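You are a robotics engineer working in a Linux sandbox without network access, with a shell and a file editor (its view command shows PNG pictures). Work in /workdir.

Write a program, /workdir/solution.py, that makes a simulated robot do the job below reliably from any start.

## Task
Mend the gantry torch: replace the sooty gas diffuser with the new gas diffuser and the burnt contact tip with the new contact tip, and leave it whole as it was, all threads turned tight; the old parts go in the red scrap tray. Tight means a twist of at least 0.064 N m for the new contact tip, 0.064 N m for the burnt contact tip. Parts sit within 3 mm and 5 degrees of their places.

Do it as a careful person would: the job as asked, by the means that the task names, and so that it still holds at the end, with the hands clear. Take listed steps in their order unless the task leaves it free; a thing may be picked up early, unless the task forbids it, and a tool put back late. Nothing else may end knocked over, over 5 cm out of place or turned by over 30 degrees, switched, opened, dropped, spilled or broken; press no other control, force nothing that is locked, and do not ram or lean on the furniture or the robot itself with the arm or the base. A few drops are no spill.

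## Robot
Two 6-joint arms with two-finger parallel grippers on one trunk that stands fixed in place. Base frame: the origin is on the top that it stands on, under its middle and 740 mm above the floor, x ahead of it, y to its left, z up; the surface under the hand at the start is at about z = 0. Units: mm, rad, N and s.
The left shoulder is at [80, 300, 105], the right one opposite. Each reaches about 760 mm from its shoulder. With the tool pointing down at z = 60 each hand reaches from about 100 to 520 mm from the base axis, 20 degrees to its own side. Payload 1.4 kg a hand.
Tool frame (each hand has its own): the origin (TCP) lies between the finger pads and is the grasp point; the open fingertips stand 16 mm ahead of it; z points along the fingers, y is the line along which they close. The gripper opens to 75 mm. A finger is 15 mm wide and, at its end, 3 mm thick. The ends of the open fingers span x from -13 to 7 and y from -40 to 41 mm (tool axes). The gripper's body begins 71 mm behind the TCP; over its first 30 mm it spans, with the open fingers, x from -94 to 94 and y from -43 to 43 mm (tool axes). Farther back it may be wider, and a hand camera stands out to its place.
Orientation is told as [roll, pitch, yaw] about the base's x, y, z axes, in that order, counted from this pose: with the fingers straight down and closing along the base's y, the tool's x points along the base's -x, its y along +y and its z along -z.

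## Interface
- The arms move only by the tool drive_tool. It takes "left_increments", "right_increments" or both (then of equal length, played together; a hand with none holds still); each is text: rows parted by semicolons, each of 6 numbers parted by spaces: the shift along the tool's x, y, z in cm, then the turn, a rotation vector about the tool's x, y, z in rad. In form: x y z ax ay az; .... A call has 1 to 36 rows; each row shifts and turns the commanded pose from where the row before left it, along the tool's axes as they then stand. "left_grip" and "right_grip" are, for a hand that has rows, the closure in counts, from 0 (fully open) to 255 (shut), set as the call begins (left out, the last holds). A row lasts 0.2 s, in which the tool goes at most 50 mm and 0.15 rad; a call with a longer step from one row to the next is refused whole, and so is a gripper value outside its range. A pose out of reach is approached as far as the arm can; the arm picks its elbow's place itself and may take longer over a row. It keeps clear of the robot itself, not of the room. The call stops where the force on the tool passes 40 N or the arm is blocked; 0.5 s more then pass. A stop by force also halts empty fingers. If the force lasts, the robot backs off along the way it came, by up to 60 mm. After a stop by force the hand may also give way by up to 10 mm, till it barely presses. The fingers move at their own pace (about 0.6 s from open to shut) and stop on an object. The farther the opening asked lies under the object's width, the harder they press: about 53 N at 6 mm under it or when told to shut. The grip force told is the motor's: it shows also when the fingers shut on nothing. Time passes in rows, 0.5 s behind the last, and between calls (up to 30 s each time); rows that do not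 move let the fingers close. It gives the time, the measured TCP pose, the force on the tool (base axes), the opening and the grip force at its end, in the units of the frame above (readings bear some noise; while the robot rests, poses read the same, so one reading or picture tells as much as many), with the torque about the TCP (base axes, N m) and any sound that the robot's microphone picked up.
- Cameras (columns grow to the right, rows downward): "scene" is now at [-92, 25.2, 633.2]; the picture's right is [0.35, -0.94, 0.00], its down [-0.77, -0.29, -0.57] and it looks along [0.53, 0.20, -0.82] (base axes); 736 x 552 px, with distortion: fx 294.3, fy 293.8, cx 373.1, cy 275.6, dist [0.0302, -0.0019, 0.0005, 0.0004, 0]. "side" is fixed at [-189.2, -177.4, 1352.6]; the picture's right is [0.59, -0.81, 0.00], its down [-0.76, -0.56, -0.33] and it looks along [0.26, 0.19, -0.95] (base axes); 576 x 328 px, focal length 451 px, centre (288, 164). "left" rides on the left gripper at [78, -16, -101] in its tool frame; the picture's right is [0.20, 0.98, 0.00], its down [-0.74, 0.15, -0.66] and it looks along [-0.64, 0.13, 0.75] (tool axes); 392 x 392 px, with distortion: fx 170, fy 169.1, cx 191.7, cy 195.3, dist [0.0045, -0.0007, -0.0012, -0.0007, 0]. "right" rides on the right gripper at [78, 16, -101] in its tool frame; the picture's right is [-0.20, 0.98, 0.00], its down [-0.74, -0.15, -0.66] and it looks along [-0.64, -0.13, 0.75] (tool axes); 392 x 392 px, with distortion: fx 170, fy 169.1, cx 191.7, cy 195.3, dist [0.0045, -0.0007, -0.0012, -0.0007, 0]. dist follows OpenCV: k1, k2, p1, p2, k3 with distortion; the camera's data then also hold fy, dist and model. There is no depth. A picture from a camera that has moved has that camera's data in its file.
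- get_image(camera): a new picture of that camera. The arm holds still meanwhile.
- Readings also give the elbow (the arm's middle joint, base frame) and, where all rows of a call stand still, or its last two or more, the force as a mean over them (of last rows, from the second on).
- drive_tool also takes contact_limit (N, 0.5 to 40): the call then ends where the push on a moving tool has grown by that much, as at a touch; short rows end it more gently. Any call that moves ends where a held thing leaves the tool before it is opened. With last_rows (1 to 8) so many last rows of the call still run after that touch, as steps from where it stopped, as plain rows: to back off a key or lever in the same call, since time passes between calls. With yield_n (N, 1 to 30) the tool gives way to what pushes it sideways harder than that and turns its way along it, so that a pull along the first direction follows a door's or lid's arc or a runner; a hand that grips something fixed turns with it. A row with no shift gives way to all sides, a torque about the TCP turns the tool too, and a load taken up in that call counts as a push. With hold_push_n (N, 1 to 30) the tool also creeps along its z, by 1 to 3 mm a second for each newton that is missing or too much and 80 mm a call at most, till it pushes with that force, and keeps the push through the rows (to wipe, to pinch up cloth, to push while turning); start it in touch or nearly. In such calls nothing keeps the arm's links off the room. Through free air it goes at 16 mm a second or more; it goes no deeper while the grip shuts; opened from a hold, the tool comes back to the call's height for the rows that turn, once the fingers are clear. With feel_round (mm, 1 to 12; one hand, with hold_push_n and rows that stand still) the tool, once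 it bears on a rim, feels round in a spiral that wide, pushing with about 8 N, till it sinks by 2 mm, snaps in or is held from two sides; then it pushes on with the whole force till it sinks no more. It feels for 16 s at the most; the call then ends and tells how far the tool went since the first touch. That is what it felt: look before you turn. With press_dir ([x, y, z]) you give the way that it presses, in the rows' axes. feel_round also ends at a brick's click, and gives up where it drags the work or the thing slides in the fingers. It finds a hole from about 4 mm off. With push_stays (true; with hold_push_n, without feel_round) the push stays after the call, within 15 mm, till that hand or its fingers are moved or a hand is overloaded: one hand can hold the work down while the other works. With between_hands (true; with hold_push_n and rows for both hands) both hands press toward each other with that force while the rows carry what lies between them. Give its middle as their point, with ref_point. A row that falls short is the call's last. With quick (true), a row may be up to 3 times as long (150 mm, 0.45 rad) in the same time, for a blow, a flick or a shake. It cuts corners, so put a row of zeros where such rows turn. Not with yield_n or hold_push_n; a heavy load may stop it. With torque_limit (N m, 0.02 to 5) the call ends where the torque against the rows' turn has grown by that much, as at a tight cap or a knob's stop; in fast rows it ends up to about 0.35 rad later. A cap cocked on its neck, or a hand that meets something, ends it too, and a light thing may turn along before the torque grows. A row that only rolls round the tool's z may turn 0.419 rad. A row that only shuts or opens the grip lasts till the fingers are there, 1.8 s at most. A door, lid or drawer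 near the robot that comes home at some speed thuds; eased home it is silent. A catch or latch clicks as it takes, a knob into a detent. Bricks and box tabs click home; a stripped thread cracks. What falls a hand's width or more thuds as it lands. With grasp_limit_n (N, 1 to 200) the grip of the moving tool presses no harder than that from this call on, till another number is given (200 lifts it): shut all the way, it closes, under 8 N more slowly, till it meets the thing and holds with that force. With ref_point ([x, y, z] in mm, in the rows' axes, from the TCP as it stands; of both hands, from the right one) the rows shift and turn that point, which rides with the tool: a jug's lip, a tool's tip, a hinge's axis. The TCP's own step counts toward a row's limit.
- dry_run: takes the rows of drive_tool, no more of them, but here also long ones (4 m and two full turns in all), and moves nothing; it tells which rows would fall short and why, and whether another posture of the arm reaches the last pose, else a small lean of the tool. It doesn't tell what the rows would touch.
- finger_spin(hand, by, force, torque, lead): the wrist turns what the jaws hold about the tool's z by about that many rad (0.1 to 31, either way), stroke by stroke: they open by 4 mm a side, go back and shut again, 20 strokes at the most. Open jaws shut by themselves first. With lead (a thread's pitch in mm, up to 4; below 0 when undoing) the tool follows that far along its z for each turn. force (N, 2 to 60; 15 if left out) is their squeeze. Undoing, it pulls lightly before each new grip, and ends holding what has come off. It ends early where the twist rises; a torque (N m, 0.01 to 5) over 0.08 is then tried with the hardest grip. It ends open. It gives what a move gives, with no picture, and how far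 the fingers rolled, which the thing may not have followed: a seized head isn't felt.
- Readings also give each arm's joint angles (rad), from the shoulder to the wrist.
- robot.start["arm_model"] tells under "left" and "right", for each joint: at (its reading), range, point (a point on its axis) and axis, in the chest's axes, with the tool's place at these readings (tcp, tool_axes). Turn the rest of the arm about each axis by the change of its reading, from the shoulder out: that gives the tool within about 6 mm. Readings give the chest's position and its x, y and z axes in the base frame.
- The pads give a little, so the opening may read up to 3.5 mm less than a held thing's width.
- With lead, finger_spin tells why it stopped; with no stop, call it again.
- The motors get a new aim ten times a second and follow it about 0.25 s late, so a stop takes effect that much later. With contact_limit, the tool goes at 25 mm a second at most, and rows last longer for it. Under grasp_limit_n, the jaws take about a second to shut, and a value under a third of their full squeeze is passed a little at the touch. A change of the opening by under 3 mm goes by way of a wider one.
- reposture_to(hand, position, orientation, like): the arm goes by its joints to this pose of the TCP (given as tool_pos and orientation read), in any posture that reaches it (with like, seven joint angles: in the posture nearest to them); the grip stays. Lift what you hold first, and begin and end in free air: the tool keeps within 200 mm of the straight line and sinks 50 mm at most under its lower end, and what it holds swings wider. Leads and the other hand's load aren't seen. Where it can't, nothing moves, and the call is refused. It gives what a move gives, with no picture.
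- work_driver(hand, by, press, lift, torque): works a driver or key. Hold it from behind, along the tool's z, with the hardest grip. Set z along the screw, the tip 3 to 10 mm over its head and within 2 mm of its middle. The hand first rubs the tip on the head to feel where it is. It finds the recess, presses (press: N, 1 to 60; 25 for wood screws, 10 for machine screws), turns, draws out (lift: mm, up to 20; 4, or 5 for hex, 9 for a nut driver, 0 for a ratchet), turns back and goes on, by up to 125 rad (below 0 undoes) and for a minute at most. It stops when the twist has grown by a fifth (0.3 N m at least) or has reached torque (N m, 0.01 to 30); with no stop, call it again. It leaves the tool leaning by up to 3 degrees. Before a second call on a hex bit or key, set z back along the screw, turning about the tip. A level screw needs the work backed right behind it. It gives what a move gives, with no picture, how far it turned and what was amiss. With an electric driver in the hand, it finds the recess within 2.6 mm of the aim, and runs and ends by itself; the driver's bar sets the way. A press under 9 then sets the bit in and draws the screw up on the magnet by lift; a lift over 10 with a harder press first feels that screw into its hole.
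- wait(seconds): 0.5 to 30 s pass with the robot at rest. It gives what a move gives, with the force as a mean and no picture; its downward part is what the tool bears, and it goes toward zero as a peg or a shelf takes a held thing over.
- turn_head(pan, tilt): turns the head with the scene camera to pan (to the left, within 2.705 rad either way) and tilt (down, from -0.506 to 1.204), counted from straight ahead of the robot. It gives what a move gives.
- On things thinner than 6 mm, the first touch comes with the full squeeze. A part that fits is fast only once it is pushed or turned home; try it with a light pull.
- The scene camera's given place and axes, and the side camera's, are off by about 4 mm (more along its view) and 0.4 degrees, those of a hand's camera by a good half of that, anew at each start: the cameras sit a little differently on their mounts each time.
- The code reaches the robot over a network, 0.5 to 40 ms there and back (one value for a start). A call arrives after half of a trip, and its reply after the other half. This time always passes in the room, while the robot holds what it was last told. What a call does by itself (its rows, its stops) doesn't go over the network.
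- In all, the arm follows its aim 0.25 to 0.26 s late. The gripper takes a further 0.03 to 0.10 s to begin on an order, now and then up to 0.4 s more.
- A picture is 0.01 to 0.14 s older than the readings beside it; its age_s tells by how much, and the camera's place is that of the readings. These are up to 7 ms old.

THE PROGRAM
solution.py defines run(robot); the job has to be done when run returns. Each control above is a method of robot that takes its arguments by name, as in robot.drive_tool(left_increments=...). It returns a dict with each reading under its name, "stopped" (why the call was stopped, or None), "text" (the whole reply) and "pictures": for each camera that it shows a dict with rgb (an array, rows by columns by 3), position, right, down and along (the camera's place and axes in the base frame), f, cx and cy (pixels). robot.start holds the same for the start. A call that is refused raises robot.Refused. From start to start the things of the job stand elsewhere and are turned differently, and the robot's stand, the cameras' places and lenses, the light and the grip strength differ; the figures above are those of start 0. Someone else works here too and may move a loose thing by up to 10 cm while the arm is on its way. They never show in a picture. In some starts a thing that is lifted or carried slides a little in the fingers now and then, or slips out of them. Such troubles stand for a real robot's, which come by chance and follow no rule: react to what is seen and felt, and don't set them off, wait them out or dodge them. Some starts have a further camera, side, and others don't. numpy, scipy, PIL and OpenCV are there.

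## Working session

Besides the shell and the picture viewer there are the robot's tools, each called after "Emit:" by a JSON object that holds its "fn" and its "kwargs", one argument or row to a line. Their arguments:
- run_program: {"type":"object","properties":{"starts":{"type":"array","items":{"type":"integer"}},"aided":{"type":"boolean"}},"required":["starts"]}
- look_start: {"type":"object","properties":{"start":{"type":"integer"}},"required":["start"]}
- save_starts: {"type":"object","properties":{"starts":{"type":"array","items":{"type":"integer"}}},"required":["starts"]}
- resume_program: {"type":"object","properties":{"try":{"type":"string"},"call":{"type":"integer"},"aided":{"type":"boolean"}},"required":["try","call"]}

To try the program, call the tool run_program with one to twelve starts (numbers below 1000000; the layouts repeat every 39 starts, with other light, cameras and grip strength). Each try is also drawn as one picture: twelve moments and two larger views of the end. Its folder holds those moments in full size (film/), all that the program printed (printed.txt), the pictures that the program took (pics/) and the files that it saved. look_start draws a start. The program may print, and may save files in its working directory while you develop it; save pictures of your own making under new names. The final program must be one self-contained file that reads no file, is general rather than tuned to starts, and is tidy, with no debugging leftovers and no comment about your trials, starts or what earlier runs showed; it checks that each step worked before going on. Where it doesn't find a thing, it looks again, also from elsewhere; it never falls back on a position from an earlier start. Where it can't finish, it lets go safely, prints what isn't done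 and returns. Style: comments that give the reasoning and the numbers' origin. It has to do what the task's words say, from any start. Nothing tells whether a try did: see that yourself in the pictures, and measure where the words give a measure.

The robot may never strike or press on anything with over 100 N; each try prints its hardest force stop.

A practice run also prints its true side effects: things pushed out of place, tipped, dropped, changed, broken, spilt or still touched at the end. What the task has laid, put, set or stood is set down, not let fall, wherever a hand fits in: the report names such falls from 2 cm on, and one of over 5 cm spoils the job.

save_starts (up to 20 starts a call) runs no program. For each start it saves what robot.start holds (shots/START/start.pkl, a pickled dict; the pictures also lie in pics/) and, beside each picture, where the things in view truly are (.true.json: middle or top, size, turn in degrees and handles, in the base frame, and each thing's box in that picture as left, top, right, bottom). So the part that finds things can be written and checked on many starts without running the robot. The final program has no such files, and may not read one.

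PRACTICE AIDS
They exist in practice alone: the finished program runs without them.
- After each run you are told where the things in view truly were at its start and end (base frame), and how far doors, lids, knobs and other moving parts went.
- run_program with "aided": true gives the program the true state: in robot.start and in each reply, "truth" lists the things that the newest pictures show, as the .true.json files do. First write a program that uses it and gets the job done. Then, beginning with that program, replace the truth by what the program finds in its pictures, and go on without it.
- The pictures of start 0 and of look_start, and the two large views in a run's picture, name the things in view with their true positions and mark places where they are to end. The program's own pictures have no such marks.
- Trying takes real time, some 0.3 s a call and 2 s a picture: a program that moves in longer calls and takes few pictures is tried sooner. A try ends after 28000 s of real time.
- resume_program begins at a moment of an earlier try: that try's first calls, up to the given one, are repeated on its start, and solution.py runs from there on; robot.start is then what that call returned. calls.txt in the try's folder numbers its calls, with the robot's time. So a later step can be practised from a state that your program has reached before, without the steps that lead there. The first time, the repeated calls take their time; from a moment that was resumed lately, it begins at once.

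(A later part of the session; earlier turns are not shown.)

```bash
cd /workdir; sed -n 1250,1700p solution.py
```

```text
class Cell:
    def __init__(self, robot):
        self.robot = robot
        self.arms = [Arm(robot, name) for name in ("right", "left")]
        # Sizes from the hand cameras' pictures and the jaws' opening. The tips are held on the
        # hexagon, the nozzle on its straight part, the diffuser clear of the seat below it.
        self.nozzle = Nozzle("nozzle", copper, NOZZLE, 65, 52, 27.5, 10)
        self.old_tip = Part("burnt contact tip", soot, TIP, 94, 20, 11, 4)
        self.new_tip = BrightTip("new contact tip", copper, TIP, 94, 20, 11, 4)
        self.old_diffuser = Part("sooty gas diffuser", soot, DIFFUSER, 79, 13, 20, 0)
        self.new_diffuser = WhiteRing("new gas diffuser", grey, DIFFUSER, 79, 13, 20, 0)
        self.tray = Tray("scrap tray", scarlet, (50, 65), 32)
        self.rack = Box("tip rack", grey, (15, 45), 16)
        self.nozzle.blank = [circle(self.nozzle.length * UP, 11.5)[0]]  # its white mouth
        for part in self.nozzle, self.old_tip, self.old_diffuser:
            part.mounted, part.frame = True, part.home
        self.things = [self.tray, self.rack, self.new_tip, self.new_diffuser,
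                       self.nozzle, self.old_tip, self.old_diffuser]
        self.base = self.head = self.overview = None
        self.fixtures, self.leaflet = [], []
        self.vain_searches = 0

    # -- what is where

    def placed(self, *without):
        return [thing for thing in self.things if thing.frame is not None and thing not in without]

    def solids(self, arm, *without):
        """Everything that stands on the bench, as far as it is known, and the arm at rest."""
        return (self.fixtures + self.leaflet + [solid for thing in self.placed(*without) for solid in thing.solids()]
                + [solid for other in self.arms if other is not arm for solid in arm_solids(other)])

    def room(self, arm, *without):
        """The bench ends some 240 mm outside a shoulder at the least, and a wall may follow;
        the hand goes farther out only for a thing that lies there."""
        across = [carry(inverse(self.base), thing.centre)[1] for thing in self.placed()]
        sides = [Solid(self.base @ pose((0, side * (max(530, 170 + max(side * y for y in across)) + 100), 0)),
                       0, 900, (900, 100)) for side in (1, -1)]
        return Room(arm, [BENCH, PLATE] + sides + self.solids(arm, *without))

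    def in_tray(self, part):
        return (isinstance(part, Part) and part.frame is not None and self.tray.frame is not None
                and self.tray.floor.spans(part.centre))

    def on_bench(self, place):
        x, y, _ = carry(inverse(self.base), place)
        return -60 < x < 600 and abs(y) < 600

    def shown(self, view, arm, thing, *riders):
        """The pixels that are not taken up by what is already known, or by the hand itself."""
        without, shades = (thing, *riders), tones(view)
        pieces = [solid.outline() for solid in self.solids(arm, self.rack, *without)
                  if solid not in self.leaflet + BLACK_NECK]
        if self.tray in self.placed(*without) and thing.tone is not soot:
            pieces.append(carry(self.tray.frame, self.tray.pieces[0]))
        if arm:
            hand = arm.hand
            balls = hand_spheres(arm.name, arm.opening)[:-3]
            corners = np.vstack([np.eye(3), -np.eye(3)])
            pieces += [carry(hand, ball[:3] + 1.3 * ball[3] * corners) for ball in balls]
            if arm.load and arm.load not in without:
                pieces += [carry(hand @ arm.held, piece) for piece in arm.load.pieces]
        shown = clear_of(view, pieces)
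        # Copper that shows well within the black neck stands in front of it.
        neck = np.uint8(clear_of(view, [solid.outline() for solid in BLACK_NECK]) == 0)
        before = cv2.erode(neck, disc(3)) * shown * (thing.tone is copper) * (copper(*shades) > 0.5)
        before = cv2.dilate(cv2.morphologyEx(np.uint8(before), cv2.MORPH_OPEN, disc(1)), disc(8))
        shown = shown * np.maximum(1 - neck, before)
        # The leaflet and the rack are white all round. So they end where wood begins, or a dark
        # part that lies on it; the parts in the leaflet's drawings don't touch the wood.
        white = self.leaflet + (self.rack.solids() if self.rack in self.placed(thing) else [])
        insides = [clear_of(view, [solid.outline()]) == 0 for solid in white]
        inside = np.any([neck < 0, *insides], 0)
        bench = wood(*shades) | (thing.tone is not grey) & (thing.tone(*shades) > 0.2)
        bench = cv2.morphologyEx(np.uint8(bench & (shown > 0)), cv2.MORPH_OPEN, np.ones((3, 3)))
        labels = cv2.connectedComponents(bench)[1]
        islands = cv2.connectedComponents(np.uint8(inside & ~np.isin(labels, labels[~inside & (bench > 0)])))[1]
        largest = [np.bincount(islands[mask & (islands > 0)], minlength=1).argmax() for mask in insides]
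        return shown * ((islands == 0) | ~np.isin(islands, largest))

    def sees(self, view, thing, arm=None):
        """Looks for a loose thing in a view, and notes its place."""
        reach = np.inf
        if isinstance(thing, Part):
            reach = 30 * thing.width if arm else reach  # farther off, it is under six pixels wide
            thing.floors = [PLATE, *[tray.floor for tray in self.placed() if tray is self.tray], BENCH]
        before, riders = thing.frame, [part for part in self.things if thing is self.tray and self.in_tray(part)]
        found = thing.find(view, self.shown(view, arm, thing, *riders),
                           lambda place: self.on_bench(place) and norm(place - view.eye) < reach)
        for part in riders:
            part.frame = pose((thing.frame - before)[:3, 3]) @ part.frame
        if found and isinstance(thing, Part) and thing.standing:
            # Against the black neck a part looks longer, and so farther; but it can't be in the neck.
            out = thing.centre * FLAT - np.clip(thing.centre[1], 0, 80) * LEFTWARD
            thing.frame = pose(unit(out) * max(13 + thing.radius - norm(out), 0)) @ thing.frame
        return found

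    def share_seen(self, view, part, frame):
        """How much of a part's outline, were it at `frame`, has the part's colour."""
        cover = painted(view, [carry(frame, piece) for piece in part.pieces])
        cover = cv2.erode(cover, disc(1))
        return (part.tone(*tones(view)) * cover).sum() / (cover.sum() + 1e-9)

    # -- the head camera

    def head_picture(self):
        picture = self.robot.get_image(camera="scene")["pictures"]["scene"]
        return View(picture, given_pose(picture))

    def set_up(self):
        """Clears the head camera's view and ties the world frame to the torch."""
        for arm in self.arms:
            # A hand may begin just in front of the leaflet or just beside it. So it first
            # goes outward and a little back, and only then all the way back and up.
            arm.take(arm.reply)
            aside = pose((-25, 55 * SIDE[arm.name], 0)) @ arm.hand
            arm.move(aside, arm.shoulder @ hand_at((205, 65 * SIDE[arm.name], 85), 0, 0.3))
            arm.get_in_step()
            arm.follow(np.linspace(arm.link, PARKED[arm.name], 6)[1:])
        for pan in 0, 0.4, -0.4:
            self.robot.turn_head(pan=pan, tilt=1.0)
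            view = self.head_picture()
            torch = find_torch(view)
            if torch is not None:
                break
        else:
            raise Trouble("the torch is not to be seen")
        self.head = inverse(torch)
        self.base = inverse(pose(torch[:3, 3] * FLAT, turn(UP * turn_of(torch[:3, :3])[2])))
        self.fixtures = TORCH + robot_solids(self.base)
        for arm in self.arms:
            arm.shoulder = self.base @ arm.shoulder_in_base
        view.frame = self.head @ view.frame
        self.survey(view)

    def survey(self, view=None):
        """Finds the leaflet and all loose things afresh. What is not seen is taken to have stayed."""
        if view is None:
            self.park()
            view = self.head_picture()
            view.frame = self.head @ view.frame
        self.overview = view
        self.leaflet = find_leaflet(view, self.on_bench) or self.leaflet
        loose = [thing for thing in self.things if not thing.mounted
                 and all(thing is not arm.load for arm in self.arms)]
        return [thing for thing in loose if self.sees(view, thing)]

    def free_spots(self, arm, part):
        """Bare places on the bench, best first: apart from other things, handy to arm and torch."""
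        spots = carry(self.base, np.mgrid[50:430:25, -400:401:25, :1].reshape(3, -1).T)
        pixels = self.overview.project(spots[:, None] + np.vstack([circle((0, 0, 0), r)[0] for r in (10, 22, 34)]))
        bare = map_coordinates(1.0 * wood(*tones(self.overview)), pixels.T[::-1], order=0).min(0)
        room = Room(arm, [PLATE] + self.solids(arm, part))
        others = [thing.centre for thing in self.placed(part) if isinstance(thing, Part) and not thing.mounted]
        scored = []
        for spot in spots[bare > 0]:
            gap = room.gaps(np.array([[*spot + 10 * UP, 0]])).min()
            apart = min([norm(spot - centre) for centre in others] + [150])
            if gap > 40:
                scored.append((0.35 * norm(spot) + 0.4 * abs(norm((spot - arm.shoulder[:3, 3]) * FLAT) - 330)
                               - 1.5 * min(gap, 70) - apart, spot))
        return [spot for _, spot in sorted(scored, key=lambda entry: entry[0])]

    # -- getting about

    def spheres(self, arm):
        spheres = hand_spheres(arm.name, arm.opening)
        return np.vstack([spheres, arm.load.spheres(arm.held)]) if arm.load else spheres

    def travel(self, arm, hand, *then, margin=0.0, slack=0.0):
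        """Takes the hand to a pose if there is a way, also on to the poses `then` and `slack`
        mm round the last of them, for the corrections to come."""
        path = self.room(arm).route(arm.angles_for(hand), self.spheres(arm), margin)
        around = [pose(shift) @ last for last in then[-1:] for shift in circle(-slack * UP, slack, 4)[0]]
        if path is None or not arm.allows(path, [*then, *around]):
            return False
        arm.trail.append([*path[::-1], arm.link])
        arm.follow(path)
        return True

    def park(self):
        """Where no direct way is found, an arm goes back the way it came until there is one."""
        for arm in self.arms:
            while not is_parked(arm):
                path = self.room(arm).route(PARKED[arm.name], self.spheres(arm))
                if path is not None and arm.allows(path, []):
                    arm.follow(path)
                    break
                if not arm.trail:
                    raise Trouble(f"the {arm.name} arm has no way back")
                arm.follow(arm.trail.pop())
            arm.trail.clear()

    def vantage(self, arm, target, height, used=(), margin=0.0):
        """Takes the hand to where its camera has the target well clear of the fingers, from a
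        heading far from the `used` ones. False if it can't."""
        room, spheres, options = self.room(arm), self.spheres(arm), []
        # The picture is free from -0.15 to 0.65 rad off the fingers' direction.
        for lean, slant, drop in product((0.32, 0.45, 0.6), (0.3, 0.17, 0.05), (0, 35)):
            eye = (hand_at((height - drop) * UP, 0, lean) @ arm.mount)[:3, 3]
            back = eye[0] + eye[2] * np.tan(lean + slant)
            for heading in HEADINGS:
                hand = hand_at(target + (height - drop) * UP - back * turn(UP * heading)[:, 0], heading, lean)
                novelty = min([abs(wrapped(heading - other)) for other in used] + [1.0])
                options.append((room.cost(hand, spheres, margin) + 8 * (lean - slant) + drop / 12 - 12 * novelty, hand))
        options = sorted((o for o in options if np.isfinite(o[0])), key=lambda option: option[0])
        return any(self.travel(arm, hand, margin=margin) for _, hand in options[:12])

    # -- the hand cameras

    def look(self, arm):
        """A picture from the hand. Whatever it shows of the plate corrects the arm's errors."""
        view = arm.picture()
        self.sight_torch(arm, view)
        return view

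    def sight_torch(self, arm, view):
        slopes = arm.camera_slopes()
        doubt = slopes @ arm.doubt @ slopes.T
        start = np.zeros(6) if arm.sighted else rough_torch(view, doubt)
        if start is None:
            return False
        top = max([101] + [part.seat + part.length for part in self.things if part.mounted])
        into_hand = inverse(arm.hand)

        def edges(torch, reach):
            return plate_edges(view, torch, reach, lambda points: in_torch(points, top)
                               | in_hand(carry(into_hand @ torch, points), arm.opening))

        near = np.trace(doubt[:3, :3]) < 2.5**2
        step, covariance, agreeing = match(view, edges, np.eye(4), doubt,
                                           (4, 3, 2.5) if near else (8, 6, 4, 3, 2.5), start)
        # A whole view of the plate gives some 150 edges; a first fit must have most of them.
        if agreeing < (40 if arm.sighted else 90):
            return False
        view.frame = inverse(nudge(step)) @ view.frame
        arm.learn(view.frame, covariance)
        arm.sighted = True
        return True

    def calibrate(self, arm):
        """The readings are off by degrees and centimetres. Views of the plate from three
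        headings measure that; until the first is fitted, the hand keeps 45 mm from everything."""
        self.park()
        used, views, fingers = [], 0, False
        for _ in range(7):
            height, margin = ((150 + 25 * (views == 1), 10) if arm.sighted else (215, 45))
            if not self.vantage(arm, 55 * LEFTWARD, height, used, margin):
                break
            used.append(heading_of(arm.hand))
            view = arm.picture()
            fingers = fingers or arm.find_fingers(view)
            views += self.sight_torch(arm, view)
            if fingers and views >= 3:
                arm.calibrated = True
                return
        raise Trouble(f"the {arm.name} hand's camera gets no good view of the plate")

    def search(self, thing, maybe_mounted=False):
        """Finds a loose thing: with the head camera, else with the hands' cameras, first
        round the torch, which hides what stands behind it, then all over the bench. To the
        head camera, a part on the torch looks like one on the bench behind it."""
        def on_torch(view):
            return maybe_mounted and self.share_seen(view, thing, raised(thing.home, 3)) > 0.6

        if thing in self.survey() and not on_torch(self.overview):
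            return
        grid = carry(self.base, [(x, y, 0) for y in (-150, 150, -380, 380) for x in (300, 130, 450)])
        # Each search in vain shifts the next one's viewpoints another way, by a third of the grid's step.
        aside = 60 * bool(self.vain_searches) * turn(UP * 2.4 * (self.vain_searches - 1))[:, 0]
        for target, count in [(aside, 2), *((place + aside, 1) for place in grid)]:
            for arm in sorted(self.arms, key=lambda arm: norm(arm.shoulder[:3, 3] - target))[:count]:
                used = []
                while len(used) < count and not arm.load and self.vantage(arm, target, 175, used, 5):
                    used.append(heading_of(arm.hand))
                    view = self.look(arm)
                    if count > 1 and on_torch(view):
                        thing.mounted, thing.frame = True, raised(thing.home, thing.play)
                    if thing.mounted or self.sees(view, thing, arm) and self.confirm(thing, used[-1:]):
                        return self.park()
                self.park()
        self.vain_searches += 1
        thing.refuted.clear()  # one of those may have been the right place after all
        raise Trouble(f"the {thing.name} is not to be found")

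    def confirm(self, thing, used):
        """A half-hidden part that stands can look like one that lies farther off. So the hands
        look at its place from new headings, until two views agree, or both have it in the tray."""
        for arm in sorted(self.arms, key=lambda arm: (is_parked(arm), norm(arm.shoulder[:3, 3] - thing.centre))):
            for _ in range(2):
                before, scrapped = thing.centre, self.in_tray(thing)
                if arm.load or not self.vantage(arm, before * FLAT, 165, used, 5):
                    break
                used = [*used, heading_of(arm.hand)]
                seen = self.sees(self.look(arm), thing, arm)
                if seen and (norm(thing.centre - before) < 8 or scrapped and self.in_tray(thing)):
                    return True
            self.park()
        thing.refuted.append(thing.centre)
        thing.frame = None
        return False


# ---------------------------------------------------------------------------
# Handling the parts
# ---------------------------------------------------------------------------

# Where a part's axis crosses the pads (tool frame). A lying tip is too thin for the deep grip;
# the corner grip is for one that stands close against something.
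DEEP_GRIP, SHALLOW_GRIP, CORNER_GRIP = np.array([(-1, 0, 8), (1, 0, 12.5), (-2, 0, 11.5)])
# The fingers' angle to the part's axis, best first. A lean of 0.28 keeps the wrist off its
# limit. A lying part is held slantwise, so that the hand is still above it once it is upright.
UPRIGHT_LEANS = (0.28, 0.42, 0.15, 0.56, 0.7, 0.85, 1.0)
CORNER_LEANS = (0.72, 0.85)  # from 0.7 on, the fingers' slanting edge stays behind their tips
RAISING_LEANS = (1.05, 1.2, 1.35)
LYING_LEANS = (-1.3, 1.85, -1.1, 2.0, 2.15, 1.35, 2.3)
# Close to an arm's own column, the hand must be upright or lean the other way, to keep its body off it.
CRAMPED_LEANS, CRAMPED_LYING_LEANS = (0.0, -0.25, -0.5), (1.57, -1.57, -1.85, 1.1, -2.05)
SKEWS = (0.55, -0.55)  # where there is no room along a lying part, jaws set askew turn it as they shut
BACKINGS = (0, 0.5, 1.7)  # ways off the bench: so far back along the fingers for each step straight up
SLACKS = (9, 3)  # mm; friction's lead puts the command up to 8 mm beyond the hand
GRIP_FORCE = 30  # N; the nozzle's O-rings take 12 N to pull

Way = namedtuple("Way", "cost spin hand hover")
Plan = namedtuple("Plan", "cost arm held opening way arc", defaults=[()])


class Replan(Trouble):
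    """A closer look has shown a thing to lie otherwise; its new place is known."""


class NoAccess(Trouble):
    """The robot allows none of the plans."""


def about_axis(angle):
    return pose(rotation=turn(UP * angle))


def grips_on(part, leans, point=DEEP_GRIP, skews=(0.0,)):
    """A part's poses in the tool frame."""
    return [inverse(pose(part.grip * UP, turn(AHEAD * skew)) @ hand_at(np.zeros(3), 0, lean) @ pose(-point))
            for lean in leans for skew in skews]


class Handler(Cell):
    def ways(self, room, part, frame, held, opening, twist=0.0, empty=False):
        """The ways to hold a part at `frame`, spun about its axis, each with a hover pose to
        come from; cheapest first. With `twist`, the hand must be free to turn that much more;
        with `empty`, it comes and goes without the part."""
        shut = hand_spheres(room.arm.name, part.width)
        both = np.vstack([shut, hand_spheres(room.arm.name, opening)])
        on_torch = frame[2, 3] > 50
        # Where the part already lies, it can't be in the way of anything.
        counts = [not on_torch and (frame is not part.frame or room.gaps(sphere[None]).min() > 0)
                  for sphere in part.spheres(frame)]
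        spheres = np.vstack([both, part.spheres(held)[counts]])
        ways = []
        for spin in HEADINGS:
            hand = frame @ about_axis(spin) @ inverse(held)
            if abs(hand[2, 1]) > 0.12:  # the jaws stay level
                continue
            # A part that has slid deep between the fingers can be let go a little above its place.
            cost = room.cost(hand if on_torch or frame is part.frame else raised(hand, 3), spheres)
            if twist and np.isfinite(cost):
                cost += 0.3 * room.cost(about_axis(twist) @ hand, spheres)
            if not np.isfinite(cost):
                continue
            if on_torch:  # straight up, till the part and the open fingers are clear of the rest
                exits = [(0.0, UP * (97 if part is self.nozzle and not empty else 48))]
            else:  # straight up, or back along the fingers and up
                exits = [(back + (75 - length) / 5, length * unit(UP - back * hand[:3, 2]))
                         for back in BACKINGS for length in (75, 50)]
            best = np.inf, None
            for extra, away in exits:
                if extra < best[0]:
                    extra += np.mean([room.cost(pose(share * away) @ hand, spheres) for share in (0.25, 0.55, 1)])
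                    best = min(best, (extra, away), key=lambda entry: entry[0])
            if best[1] is not None:
                ways.append(Way(cost + best[0], spin, hand, pose(best[1]) @ hand))
        return sorted(ways, key=lambda way: way.cost)

    def plans(self, part, grips, goals, twist=0.0):
        """The ways to take a part so that it can be brought to one of goals(arm), cheapest first."""
        plans, rooms = [], [self.room(arm, part) for arm in self.arms]
        for rank, held in enumerate(grips):
            span = part.width + 34 * abs(held[1, 2])  # askew, the fingers' edges need more room
            for room in rooms:
                for opening, narrow in (span + 18, 0), (span + 9, 6):
                    picks = self.ways(room, part, part.frame, held, opening)
                    if picks:
                        break
                places = picks and next(filter(None, (self.ways(room, part, goal, held, part.width + 10, twist)
                                                      for goal in goals(room.arm))), None)
                for pick in picks if places else ():
                    # The nozzle is to keep its turn, so it wants the same spin at both ends.
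                    place = min(way.cost + 15 * (part is self.nozzle and way.spin != pick.spin) for way in places)
                    blind = (20 * sum(room.hides(part.centre, hand) for hand in (pick.hover, pick.hand))
                             + 7 * (not room.shows_plate(pick.hover)))
                    plans.append(Plan(pick.cost + place + narrow + blind * (not part.mounted) + 4 * rank,
                                      room.arm, held, opening, pick))
            if rank and len(plans) > 3 and min(plan.cost for plan in plans) < 4 * rank + 16:
                break
        return sorted(plans, key=lambda plan: plan.cost)

    def approach(self, part, plans):
        """Brings an open hand to the hover pose of the first plan that the robot allows."""
        for first in range(0, len(plans), 15):
            for slack, plan in product(SLACKS, plans[first:first + 15]):
                if any(arm is not plan.arm and not is_parked(arm) for arm in self.arms):
                    self.park()
                if abs(plan.arm.opening - plan.opening) > 2:
                    plan.arm.jaws(plan.opening)
                if self.travel(plan.arm, plan.way.hover, *plan.arc[::-1], plan.way.hand, slack=slack):
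                    return plan
        raise NoAccess(f"no hand gets at the {part.name}")

    def shut_on(self, arm, part, force=GRIP_FORCE):
        arm.jaws(0, force)
        self.check_grip(arm, part)

    def check_grip(self, arm, part):
        if not arm.holds(part):
            raise Trouble(f"the {part.name} is not in the fingers")

    def lift(self, arm, part, hover, stride=12.0):
        """Takes a gripped part away; from here on it counts as the arm's load."""
        held = inverse(arm.hand) @ part.frame
        # The pads have centred it and set it parallel to themselves.
        axis = unit(held[:3, 2] * [1, 0, 1])
        arm.held = pose(carry(held, part.grip * UP) * [1, 0, 1] - part.grip * axis,
                        np.c_[np.cross(LEFTWARD, axis), LEFTWARD, axis])
        arm.load, part.frame, part.mounted = part, None, False
        self.taken_from = heading_of(arm.hand)
        arm.move(hover, stride=stride, free=False)
        self.check_grip(arm, part)

    def measure_load(self, arm, view):
        """Fits the held part's place between the pads. It may have slid farther than one fit
        reaches, so fits start from several places along its axis. The nozzle's O-rings may also
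        have tilted it; a picture tells that to some 0.05 rad, so it is believed from 0.09 rad on."""
        part, before = arm.load, arm.hand @ arm.held
        fits = [part.fit_outline(view, arm, before @ pose(slid * UP), (0.7, 0.4, 2.5, 0.005, 0.005))
                for slid in (0, -4, -8, -12, 4)]
        merits = [agreeing * (0.2 + self.share_seen(view, part, frame)) for frame, agreeing in fits]
        frame, agreeing = fits[np.argmax(merits * np.array([1.25, 1, 1, 1, 1]))]
        if part is self.nozzle:
            tilted, more = part.fit_outline(view, arm, frame, (1.0, 0.4, 3.0, 0.005, 0.1))
            if norm(tilted[:3, 2] - before[:3, 2]) > 0.09:
```

```bash
cd /workdir; sed -n 1700,2010p solution.py
```

```text
            if norm(tilted[:3, 2] - before[:3, 2]) > 0.09:
                frame, agreeing = tilted, more
        if agreeing > 15:
            arm.held = inverse(arm.hand) @ frame

    def pick_up(self, part, plans):
        """Takes a loose part. It is looked for again from the hover pose and from just above it,
        since only there the arm's errors cancel, and since someone may have moved it."""
        plan = self.approach(part, plans)
        arm, planned = plan.arm, part.frame
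        away = plan.way.hover[:3, 3] - plan.way.hand[:3, 3]
        near = np.clip((part.length - part.grip + 16 if part.standing else 30) / away[2], 0.35, 0.8)

        def aim():
            change = part.frame @ inverse(planned)
            if norm(part.centre - carry(planned, part.middle)) > 20 or norm(turn_of(change[:3, :3])) > 0.4:
                raise Replan(f"the {part.name} lies otherwise than it seemed")
            return change @ plan.way.hand

        def insist(there):
            if not there:
                part.refuted.append(part.centre)
                part.frame = None
                raise Trouble(f"the {part.name} is no longer there")

        insist(self.sees(self.look(arm), part, arm))
        arm.move(pose(near * away) @ aim(), stride=10.0)
        view = self.look(arm)
        if unit(view.eye - part.centre)[2] > STEEP_SIGHT:
            self.sees(view, part, arm)
        insist(self.share_seen(view, part, part.frame) > 0.1)  # the fingers may hide most of it
        # Fingertips that meet the plate's edge, or the bench at a lying part, stick there;
        # so they are trimmed above it.
        hand, point = aim(), carry(plan.held, part.grip * UP)
        above = pose((10 if part.standing else 5) * away / away[2]) @ hand
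        arm.move(above, stride=10.0)
        if part.standing:
            arm.settle(above, 2.0, point, height=3.0)
            arm.move(hand, stride=10.0)
            arm.settle(hand, 0.8, point, height=1.0)
        else:
            arm.settle(raised(hand, 5), 0.8, point, height=1.0)
            arm.move(hand, stride=3.0, free=False)
        self.shut_on(arm, part)
        self.lift(arm, part, pose(away) @ arm.hand)
        return arm

    def take_off(self, part, plans):
        """Pulls the nozzle or a diffuser off the torch."""
        plan = self.approach(part, plans)
        arm, way = plan.arm, plan.way
        self.look(arm)
        self.grip_on_torch(arm, part, way.hand, plan.held)
        self.lift(arm, part, way.hover)
        if arm.hand[2, 3] < way.hover[2, 3] - 8:
            raise Trouble(f"the {part.name} does not come off")
        return arm

    def grip_on_torch(self, arm, part, hand, held, force=GRIP_FORCE):
        arm.move(hand, stride=10.0)
        arm.settle(hand, 0.7, carry(held, part.grip * UP))
        try:
            self.shut_on(arm, part, force)
        except Trouble:
            part.mounted, part.frame = False, None
            raise

    def bring(self, arm, goals, twist=0.0, count=1):
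        """Carries the load to hover over one of the goal frames; gives the frame, the way and a view."""
        part, room = arm.load, self.room(arm)
        goals = iter(goals)
        while True:
            batch = [goal for _, goal in zip(range(count), goals)]
            if not batch:
                raise Trouble(f"the {part.name} can't be brought to its place")
            options = [(way.cost + 15 * (part is self.nozzle and abs(wrapped(way.spin - self.taken_from)) > 0.15), goal, way)
                       for goal in batch for way in self.ways(room, part, goal, arm.held, part.width + 10, twist)]
            for slack, (_, goal, way) in product(SLACKS, sorted(options, key=lambda option: option[0])[:8]):
                if self.travel(arm, way.hover, way.hand, slack=slack):
                    self.check_grip(arm, part)
                    view = self.look(arm)
                    self.measure_load(arm, view)
                    return goal, way, view

    def let_go(self, arm, part, away):
        """Lets the joints' push fall off, opens and withdraws."""
        arm.load = None
        arm.follow([arm.link], free=False)
        arm.jaws(part.width + 13)
        arm.move(pose(away) @ arm.hand, stride=12.0)

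    def set_down(self, arm, goal, way):
        """Lowers the load onto a level. The aim lies 3 mm deeper, for the arm's errors; the
        soft joints make a light touch of it."""
        part = arm.load
        hand = goal @ about_axis(way.spin) @ inverse(arm.held)
        arm.move(raised(hand, 12), stride=12.0)
        arm.move(raised(hand, -3), stride=4.0, free=False)
        self.check_grip(arm, part)
        part.frame, part.votes = pose((arm.hand @ arm.held)[:3, 3] * FLAT + goal[2, 3] * UP, goal[:3, :3]), 0
        self.let_go(arm, part, way.hover[:3, 3] - way.hand[:3, 3])

    def spots_for(self, arm, part, postures, count=6):
        for spot in self.free_spots(arm, part)[:3 * count:3]:
            for posture in postures:
                yield pose(spot - carry(posture, part.middle) * FLAT) @ posture

    def put_aside(self, arm):
        part = arm.load
        self.set_down(arm, *self.bring(arm, self.spots_for(arm, part, part.postures[:1] + part.postures[1::3]))[:2])

    def stages(self, part, grips, goals, twist):
        """Frames on open bench from which a part can go straight to its goal, best first."""
        now, scored = part.frame, []
        postures = part.postures[:1] if part.standing else part.postures[1::3]
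        for frame in [frame for arm in self.arms for frame in self.spots_for(arm, part, postures, 2)]:
            part.frame = frame
            scored += [(plan.cost, frame) for plan in self.plans(part, grips[:3], goals, twist)[:1]]
        part.frame = now
        return [frame for _, frame in sorted(scored, key=lambda entry: entry[0])]

    def lay_out(self, part, stages, choices):
        """Moves a part to one of its stages, with the first choice of grips that gets at it."""
        for grips in choices:
            with suppress(NoAccess):
                arm = self.pick_up(part, self.plans(part, grips, lambda arm: stages))
                return self.set_down(arm, *self.bring(arm, stages, count=8)[:2])
        if not self.confirm(part, []):  # perhaps it lies otherwise than it seemed
            self.search(part)

    def fetch(self, part, goals, upright=True, twist=0.0):
        """Gets a loose part into a hand that can bring it to one of goals(arm). Where no grip
        suits both places, the part is first laid out on open bench."""
        for _ in range(5):
            self.park()
            if part.standing:
                grips = grips_on(part, UPRIGHT_LEANS) + grips_on(part, CORNER_LEANS, CORNER_GRIP)
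                choices = [grips, grips_on(part, CRAMPED_LEANS)]
            else:
                point = DEEP_GRIP if part.width > 15 else SHALLOW_GRIP
                choices = [grips_on(part, LYING_LEANS, point), grips_on(part, CRAMPED_LYING_LEANS, point),
                           grips_on(part, LYING_LEANS + CRAMPED_LYING_LEANS, point, SKEWS)]
                grips = grips_on(part, RAISING_LEANS, point) if upright else choices[0]
            try:
                with suppress(NoAccess):
                    return self.pick_up(part, self.plans(part, grips, goals, twist))
                self.lay_out(part, self.stages(part, grips, goals, twist), choices)
            except Replan:
                self.rise()
        raise Trouble(f"no good grip on the {part.name} is found")

    def rise(self):
        """Takes any hand that is down among things straight up; where the robot's own body is in
        the way of that, back along the fingers and up."""
        for arm in self.arms:
            if not (is_parked(arm) and arm.in_step):
                hand = arm.hand
                over_torch = norm(hand[:2, 3]) < 40
                top = (222 if arm.load is self.nozzle else 175) if over_torch else 95
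                ways = [UP - back * hand[:3, 2] for back in BACKINGS[:1 if over_torch else None]]
                for height, way in product(np.arange(top - hand[2, 3], 5, -15), ways):
                    path = arm.line(hand, pose(way * height / way[2]) @ hand, stride=12.0)
                    if in_range(path[-1]) and arm.allows(path, []):
                        arm.follow(path, free=False)
                        break
                if not arm.in_step:
                    arm.get_in_step()


# ---------------------------------------------------------------------------
# The job
# ---------------------------------------------------------------------------

HOLDER_TOP, HOLDER_RADIUS = 101.0, 6.5
PITCH = 1.0  # mm; a right-hand thread of four turns
FIRST_TWIST = -np.radians(45)
# Places to try for an opening, in steps along and across the hand's heading. The camera
# measures a held part well across its line of sight, less well along it.
HOPS = [(0, 0), (0, 0), (1, 0), (-1, 0), (0, 0), (2, 0), (-2, 0), (0, 1), (0, -1),
        (1, 1), (-1, -1), (1, -1), (-1, 1), (3, 0), (-3, 0)]
HOP = 1.7  # mm; the chamfers catch a part from about 1.4 mm off
# Squeezed with 22 N, the hexagon slips round in the pads near 0.3 N m, which spares the
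# thread. The twist is read to about 0.03 N m, so one that reads 0.17 N m over the joints'
# friction is well above the 0.064 N m that are asked.
TIGHTENING_FORCE, TIGHT_TWIST = 22, 0.17


class Job(Handler):
    # -- threads

    def turning_plans(self, part, way_round, goals=None):
        """Plans whose arc turns the tip by two flats, or by one where there is no room for that."""
        plans, opening = [], part.width + 17
        for rank, held in enumerate(grips_on(part, (0.28, 0.42, 0.18))):
            for arm in self.arms:
                room = self.room(arm, part)
                ways = {way.spin: way for way in self.ways(room, part, part.frame, held, opening)}
                stranded = goals and not any(self.ways(room, part, goal, held, opening) for goal in goals(arm))
                for first, steps in np.ndindex(len(HEADINGS), 9):
                    arc = [ways.get(HEADINGS[(first + way_round * i) % len(HEADINGS)]) for i in range(steps + 1)]
                    if steps in (4, 8) and all(arc):
                        cost = np.mean([way.cost for way in arc]) + 3 * rank + 25 * (steps == 4) + 60 * bool(stranded)
                        plans.append(Plan(cost, arm, held, opening, arc[0], [way.hand for way in arc]))
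        return sorted(plans, key=lambda plan: plan.cost)

    def holds_fast(self, arm):
        """A light pull: a thread keeps the hand within a millimetre, else it rises by 4 to 8."""
        arm.follow([arm.link], free=False)
        before = arm.hand
        arm.move(raised(before, 8), stride=4.0, free=False)
        return arm.hand[2, 3] - before[2, 3] < 2.8

    def swing_back(self, plan, arc):
        plan.arm.jaws(plan.opening)
        plan.arm.move(*arc[::-1], stride=35.0)

    def unscrew(self, part, goals):
        """Turns the tip out stroke by stroke, and ends holding it."""
        plan = self.approach(part, self.turning_plans(part, 1, goals))
        arm, planned = plan.arm, part.frame[2, 3]
        gain = PITCH * (len(plan.arc) - 1) / len(HEADINGS)
        for stroke in range(int(8 * PITCH / gain)):
            arc = [raised(hand, part.frame[2, 3] - planned) for hand in plan.arc]
            if stroke % 4 == 0:
                self.look(arm)
            self.grip_on_torch(arm, part, arc[0], plan.held)
            arm.move(*[raised(hand, gain) for hand in arc[1:]], stride=35.0, free=False)
            part.frame = raised(part.frame, min(gain, part.seat + part.play - part.frame[2, 3]))
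            if part.frame[2, 3] > part.seat + 2.5:
                held = inverse(arm.hand) @ part.frame
                if not self.holds_fast(arm):
                    part.frame = arm.hand @ held
                    self.lift(arm, part, raised(arc[-1], 45))
                    return arm
            arm.follow([arm.link], free=False)
            self.swing_back(plan, arc[:-1])
        raise Trouble(f"the {part.name} does not come out")

    def tighten(self, part):
        """Turns the tip in until two strokes in a row meet the twist of its seat."""
        plan = self.approach(part, self.turning_plans(part, -1))
        arm, planned, felt = plan.arm, part.frame[2, 3], 0
        gain = PITCH * (len(plan.arc) - 1) / len(HEADINGS)

        def twist_at(hand):
            arm.move(hand, stride=35.0, free=False)
            return arm.reply[arm.name + "_ft_torque"][2]

        self.look(arm)
        arm.move(plan.arc[0], stride=10.0)
        friction = max(np.mean([twist_at(hand) for hand in plan.arc[1:]]), 0.03)  # with open jaws
        self.swing_back(plan, plan.arc[:-1])
        for stroke in range(int(8 * PITCH / gain)):
            arc = [raised(hand, part.frame[2, 3] - planned) for hand in plan.arc]
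            if stroke % 4 == 3:
                self.look(arm)
            overdue = stroke * gain > part.play + 1  # then the pads may be slipping early
            self.grip_on_torch(arm, part, arc[0], plan.held, TIGHTENING_FORCE * (1.6 if overdue else 1))
            if part.frame[2, 3] > part.seat + 1.2:
                step = len(arc) - 1
                arm.move(*[raised(hand, -1.5) for hand in arc[1:]], stride=35.0, free=False)
            else:  # the twist shows for some 20 degrees before the hexagon slips; it is read every 15
                for step in range(1, len(arc)):
                    twist = twist_at(raised(arc[step], -1.5)) - friction
                    if twist > TIGHT_TWIST:
                        break
                felt = felt + 1 if twist > TIGHT_TWIST else 0
            part.frame = raised(part.frame, max(-gain, part.seat - part.frame[2, 3]))
            if felt == 2:
                arm.jaws(plan.opening)
                arm.move(raised(arm.hand, 45), stride=12.0)
                return arm
            self.swing_back(plan, arc[:step])
        raise Trouble(f"the {part.name} does not get tight")

    # -- putting parts on

    def foot_height(self, arm):
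        return (arm.hand @ arm.held)[2, 3]

    def tries(self, arm, entry, depth, twist=0.0):
        """Brings the load over the torch and lowers it at one place after another, aiming
        `depth` below the height `entry` at which it may catch. Yields each time, with the
        hand's pose for its foot at height 0."""
        part = arm.load
        _, way, _ = self.bring(arm, [part.home], twist)
        clear = max(entry, *(other.seat + other.length for other in self.things if other.mounted), HOLDER_TOP) + 5
        for count, offset in enumerate(HOPS):
            if count in (5, 10):  # it may have slid since it was measured
                arm.move(raised(arm.hand, way.hover[2, 3] - arm.hand[2, 3]), stride=10.0)
                self.measure_load(arm, self.look(arm))
            hand = about_axis(way.spin) @ pose((*HOP * np.array(offset), 0)) @ inverse(arm.held)
            if count % 5 == 0:
                arm.move(raised(hand, clear + 7), stride=10.0)  # untrimmed, a move may end so much too low
                self.look(arm)
                arm.settle(raised(hand, clear), 0.8, arm.held[:3, 3])
            arm.move(raised(hand, entry + 4), stride=10.0)
            arm.settle(raised(hand, entry + 4), 0.5, arm.held[:3, 3], height=1.2)
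            arm.move(raised(hand, entry - depth), stride=3.0, free=False)
            self.check_grip(arm, part)
            stopped_at = self.foot_height(arm)
            yield hand
            if count < 2 and abs(stopped_at - entry) < 4:
                # It stood on the rim, whose height is known. That tells where it sits along the
                # camera's line of sight (doubt 2 mm; the height is felt to 0.5 mm).
                sight = unit(carry(arm.held, part.middle) - arm.mount[:3, 3])
                rise = sight @ hand[2, :3]
                arm.held = pose(sight * (entry - stopped_at) * rise / (rise**2 + (0.5 / 2) ** 2)) @ arm.held
            arm.move(raised(arm.hand, entry + 5 - self.foot_height(arm)), stride=4.0, free=False)
        raise Trouble(f"the {part.name} does not go on")
```

```bash
cd /workdir; sed -n 2010,2270p solution.py; ls dev; cat dev/probe_reach.py 2>/dev/null | head -80
```

```text
    def leave_mounted(self, arm):
        part = arm.load
        part.mounted, part.frame = True, raised(part.home, part.play)
        self.let_go(arm, part, 55 * UP)

    def slide_on(self, arm, entry):
        """Slides the diffuser or the nozzle down the torch until it rests."""
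        part = arm.load
        rest, jams = part.seat + part.play, 0
        for hand in self.tries(arm, entry, 8):
            if self.foot_height(arm) < entry - 2.8:  # on the rim it reads within 2 mm of the rim's height
                arm.move(raised(hand, rest - 3), stride=4.0, free=False)
                if self.foot_height(arm) < rest + 5:
                    return self.leave_mounted(arm)
                jams += 1
                if jams == 4:  # it is held aslant, and wants a fresh grip
                    raise Trouble(f"the {part.name} jams on the way down")

    def start_thread(self, arm):
        """Sets the tip into the holder and turns it, until a pull shows that the thread has it."""
        for hand in self.tries(arm, HOLDER_TOP, 7, FIRST_TWIST):
            if norm((arm.hand @ arm.held - hand @ arm.held)[:2, 3]) < 3.2:  # else it has skidded on the rim
                arm.move(*[about_axis(FIRST_TWIST * i / 3) @ raised(hand, HOLDER_TOP - 7) for i in (1, 2, 3)], free=False)
            if self.holds_fast(arm):
                return self.leave_mounted(arm)

    def press_home(self, part):
        """Takes a fresh, centred grip and presses the nozzle over its O-rings. The joints give,
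        so the aim goes ever deeper: one step beyond the snap, or to twice the rings' force."""
        # Under a lean of more than 0.28, the wrist gives enough to cock the nozzle.
        leans, opening = (0.15, 0.22, 0.28, 0.35, 0.42), part.width + 18
        plans = [Plan(way.cost + 100 * max(lean - 0.28, 0), arm, held, opening, way)
                 for lean, held in zip(leans, grips_on(part, leans)) for arm in self.arms
                 for way in self.ways(self.room(arm, part), part, part.frame, held, opening, empty=True)]
        plan = self.approach(part, sorted(plans, key=lambda plan: plan.cost))
        arm, hand = plan.arm, plan.way.hand
        self.look(arm)
        self.grip_on_torch(arm, part, hand, plan.held, 40)
        snapped = False
        for depth in range(14, 50, 5):
            arm.move(raised(hand, -depth), stride=4.0, free=False)
            if snapped or arm.reply[arm.name + "_ft_force"][2] > 24:
                break
            snapped = "snap" in arm.reply["text"]
        snapped = snapped or "snap" in arm.reply["text"]
        self.let_go(arm, part, 55 * UP)
        return arm, snapped

    # -- the steps; each takes up from wherever an earlier go at it ended

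    def locate(self, part):
        """Brings the knowledge of the bench up to date, and finds the part if it is lost."""
        if part.frame is not None:
            self.survey()
            return
        try:
            self.search(part, self.lost_over_torch)
        except Trouble:
            if part is not self.old_diffuser or self.nozzle.mounted:
                raise
            self.uncover(part)

    def uncover(self, part):
        """The diffuser sits loose inside the nozzle, which can take it along to the bench and
        then stands over it. So the nozzle is set somewhere else."""
        self.locate(self.nozzle)
        arm = self.fetch(self.nozzle, lambda arm: self.spots_for(arm, self.nozzle, [pose()]))
        part.frame = pose((arm.hand @ arm.held)[:3, 3] * FLAT)  # keeps that place free
        try:
            self.put_aside(arm)
        finally:
            part.frame = None
        self.search(part)

    def face_torch(self):
        for arm in self.arms:
            if self.vantage(arm, np.zeros(3), 175, margin=5):
                return arm
        raise Trouble("no hand gets a view of the torch")

    def check_on_torch(self, arm, part, expected):
        share = self.share_seen(self.look(arm), part, part.frame if expected else part.home)
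        if (share > 0.5) != expected:
            part.mounted, part.frame = False, None
            raise Trouble(f"the {part.name} is {'not' if expected else 'still'} on the torch")

    def holder_bare(self, view):
        """Whether the holder's brass shows (coolness under -0.4) where the diffuser (over 0.2) would hide it."""
        front = unit(view.eye * FLAT) * HOLDER_RADIUS
        points = [turn(UP * angle) @ front + height * UP for angle in (-0.6, 0, 0.6) for height in (83, 87, 91, 95)]
        return map_coordinates(tones(view)[1], view.project(points).T[::-1], order=1).mean() < -0.1

    def take_nozzle_off(self):
        """The loose diffuser can wedge in the nozzle and come along, only to drop out on the way.
        Then the nozzle goes back on, which strings the diffuser on the tip again, for a fresh pull."""
        part, pulls = self.nozzle, 0
        self.locate(part)
        while part.mounted:
            plans = self.plans(part, grips_on(part, UPRIGHT_LEANS[:4]), lambda arm: self.spots_for(arm, part, [pose()]))
            arm, pulls = self.take_off(part, plans), pulls + 1
            view = self.look(arm)
            self.measure_load(arm, view)
            short = self.old_tip.seat + self.old_tip.length + 15 - self.foot_height(arm)
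            if short > 0:  # it has slid in the fingers, and would catch on the tip
                arm.move(raised(arm.hand, short), stride=10.0, free=False)
            if pulls < 3 and self.holder_bare(view):
                self.slide_on(arm, self.old_diffuser.seat + self.old_diffuser.length)
            else:
                self.put_aside(arm)
                self.search(part)

    def tray_spots(self, arm, part):
        """Places in the tray for a part, standing or lying as it is now."""
        frame = arm.hand @ arm.held if arm.load is part else part.frame
        return [self.tray.frame @ pose((0, y, Tray.FLOOR) - carry(posture, part.middle) * FLAT) @ posture
                for y in (-30, 30, 0) for posture in (part.postures[:1] if frame[2, 2] > 0.7 else part.postures[1::6])]

    def scrap(self, part):
        self.locate(part)
        if self.tray.frame is None:
            self.search(self.tray)
        if self.in_tray(part):
            return

        def goals(arm):
            return self.tray_spots(arm, part)

        if not part.mounted:
            arm = self.fetch(part, goals, upright=False)
        elif part is self.old_tip:
            arm = self.unscrew(part, goals)
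        else:
            arm = self.take_off(part, self.plans(part, grips_on(part, UPRIGHT_LEANS[:4]), goals))
        for _ in range(4):
            goal, way, view = self.bring(arm, goals(arm), count=len(goals(arm)))
            expected = self.tray.frame
            if not self.sees(view, self.tray, arm):
                self.search(self.tray)
            elif norm((self.tray.frame - expected)[:3, 3]) < 8:
                break
        else:
            raise Trouble("the scrap tray is not where it seemed")
        self.set_down(arm, goal, way)
        self.check_scrapped(arm, part)

    def check_scrapped(self, arm, part):
        view = self.look(arm)
        shown = self.shown(view, arm, part)  # the other scrap may stand in front of it
        floor = painted(view, [Solid(pose(part.frame[:3, 3]), 0, 10, radius=40).outline()])
        size = (painted(view, [carry(part.frame, piece) for piece in part.pieces]) * shown).sum()
        if (soot(*tones(view)) * floor * shown).sum() < 0.2 * size:
            part.frame = None
            raise Trouble(f"the {part.name} is not seen in the tray")

    def fit_diffuser(self):
        part = self.new_diffuser
        self.locate(part)
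        if part.mounted:
            arm = self.face_torch()
        else:
            arm = self.fetch(part, lambda arm: [part.home])
            self.slide_on(arm, HOLDER_TOP)
        self.check_on_torch(arm, part, True)

    def fit_tip(self):
        part = self.new_tip
        self.locate(part)
        if not part.mounted:
            self.start_thread(self.fetch(part, lambda arm: [part.home], twist=FIRST_TWIST))
            self.park()
        self.check_on_torch(self.tighten(part), part, True)

    def fit_nozzle(self):
        part = self.nozzle
        self.locate(part)
        if not part.mounted:
            self.slide_on(self.fetch(part, lambda arm: [part.home]), self.new_diffuser.seat + self.new_diffuser.length)
            self.park()
        arm, snapped = self.press_home(part)
        frame, agreeing = part.fit_outline(self.look(arm), arm, raised(part.home, 3), (0.5, 0.5, 6, 0.01, 0.01))
        proud = max(frame[2, 3] - part.seat, 0)  # a picture tells it to some 2 mm
        part.frame = raised(part.home, proud)
        if agreeing < 30:
            self.check_on_torch(arm, part, True)
        if proud > (5 if snapped else 2.5):
            raise Trouble("the nozzle is not home")

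    def finish(self):
        """A last look at the bench, in case someone has taken the scrap out again."""
        self.scrap(self.old_tip)
        self.scrap(self.old_diffuser)
        self.park()

    def recover(self):
        """After trouble: whatever is still held is set down, and the arms are parked."""
        if self.base is None:
            return
        reply = self.robot.wait(seconds=1.5)  # jaws that have lost their part are shut by then
        for arm in self.arms:
            arm.take(reply)
            near_torch = norm(arm.hand[:2, 3]) < 40
            if not is_parked(arm):
                self.lost_over_torch |= near_torch
                arm.troubled.append(arm.link)
            if arm.load and not arm.holds(arm.load):
                arm.load = None
            if arm.squeezes and not arm.load and (near_torch or arm.hand[2, 3] < self.nozzle.length):
                arm.jaws(arm.opening + 12)
        self.rise()
        self.park()
        for arm in self.arms:
            if arm.load:
                self.put_aside(arm)
        self.park()

    def prepare(self):
        if self.base is None:
            self.set_up()
        for arm in self.arms:
            if not arm.calibrated:
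                self.calibrate(arm)
        for thing in self.tray, self.new_tip, self.new_diffuser:
            if thing.frame is None:
                self.search(thing)

    def attempt(self, name, step):
        self.lost_over_torch = False  # whether a missing part may have stayed on the torch
        for count in range(6):
            try:
                if count:
                    self.recover()
                step()
                return True
            except (Trouble, self.robot.Refused) as trouble:
                print(f"Trouble in the step '{name}': {trouble}")
        return False

    def run(self):
        steps = [("find the torch, the tray and the new parts", self.prepare),
                 ("take the nozzle off", self.take_nozzle_off),
                 ("put the burnt contact tip in the scrap tray", lambda: self.scrap(self.old_tip)),
                 ("put the sooty gas diffuser in the scrap tray", lambda: self.scrap(self.old_diffuser)),
                 ("fit the new gas diffuser", self.fit_diffuser),
                 ("screw the new contact tip in tight", self.fit_tip),
                 ("put the nozzle back on", self.fit_nozzle),
                 ("check the scrap and take the hands clear", self.finish)]
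        for index, (name, step) in enumerate(steps):
            if not self.attempt(name, step):
                self.attempt("let go safely", self.recover)
                print("Not done:", "; ".join(name for name, _ in steps[index:]))
                return
        print("The torch is mended.")


def run(robot):
    Job(robot).run()
L6.pkl
L6b.pkl
__pycache__
ba0.py
ba1.py
ba2.py
ba2g.py
ba3.py
bak_pre5
base.py
build.py
cam.py
crop.py
e.py
ed.py
fing.py
fit0.py
head.txt
k_arm.py
k_cell.py
k_find.py
k_geom.py
k_job.py
k_room.py
k_steps.py
k_test.py
k_vis.py
kin0.py
lg
play.py
plot.py
probe_col.py
probe_drop.py
probe_fuzz.py
probe_hide.py
probe_k.py
probe_press.py
probe_pull.py
probe_reach.py
probe_res.py
probe_sites.py
probe_skew.py
sheet.py
show.py
sm.py
sol_wrap.py
solution_v1.py
solution_v2.py
solution_v3.py
solution_v4.py
solution_v5.py
t1.py
t10.py
t11.py
t12.py
t13.py
t14.py
t15.py
t16.py
t17.py
t18.py
t19.py
t2.py
t20.py
t21.py
t22.py
t23.py
t24.py
t25.py
t26.py
t27.py
t28.py
t29.py
t3.py
t30.py
t31.py
t32.py
t33.py
t34.py
t35.py
t36.py
t37.py
t38.py
t39.py
t4.py
t40.py
t5.py
t6.py
t7.py
t8.py
t9.py
v.py
vis.py
wrap.py
x1.py
# development only: which pretended places of moved parts can be reached (the robot only judges, by dry_run)
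import os
os.environ['OMP_NUM_THREADS']='1'
from t7 import *
import pickle
class Got(Exception):pass
def run(robot):
    real=Job(robot);real.set_up()
    rng=np.random.default_rng(int(abs(robot.start['left_tool_pos'][0]*1000)))
    out=open('log.txt','w');t0=time.time();n=[0]
    def travel(j,arm,hand,*then,margin=0.,slack=0.):
        path=j.room(arm).route(arm.angles_for(hand),j.spheres(arm),margin)
        around=[pose(shift)@last for last in then[-1:] for shift in circle(-slack*UP,slack,4)[0]]
        n[0]+=1
        return path is not None and arm.allows(path,[*then,*around])
    Cell.travel=travel
    calls=[]
    def pick_up(j,part,plans):
        calls.append(len(plans));raise Got(j.approach(part,plans))
    Handler.pick_up=pick_up
    def confirm(j,*a):raise Got(None)
    Cell.confirm=confirm;Cell.park=lambda j:None
    while time.time()-t0<420:
        s=int(rng.integers(39));j=make(s);j.robot=robot;j.arms=real.arms
        for a in j.arms:a.shoulder=j.base@a.shoulder_in_base;a.errors*=0
        for p in j.old_tip,j.old_diffuser,j.nozzle:p.frame=None;p.mounted=False
        p=(j.new_diffuser,j.new_tip)[rng.integers(2)]
        if p is j.new_tip:j.new_diffuser.mounted=True;j.new_diffuser.frame=j.new_diffuser.home
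        racked=p.centre[2]>25
        if racked:continue
        for _ in range(6):
            sh=turn(UP*rng.uniform(0,6.3))[:,0]*rng.uniform(40,100);c=p.centre+sh
            b=carry(inverse(j.base),c);rc=min(norm(b[:2]-(60,y)) for y in(300,-300))
            if rc<150:break
        if rc>150 and rng.random()<.85:continue
        p.frame=pose(sh)@p.frame
        room=Room(j.arms[0],[PLATE]+j.fixtures+j.leaflet+[x for t in j.placed(p) for x in t.solids()])
        g=room.gaps(p.spheres(p.frame)).min()
        if g<3:continue
        calls.clear();n[0]=0;t1=time.time()
        try:j.fetch(p,lambda a:[p.home],twist=FIRST_TWIST*(p is j.new_tip))
        except Got as e:r=e.args[0]
        print(s,p.name,'up' if p.standing else 'lying',b[:2].astype(int),'rc%d gap%d'%(rc,g),calls,n[0],d([r] if r else []),'%ds'%(time.time()-t1),file=out,flush=True)
```

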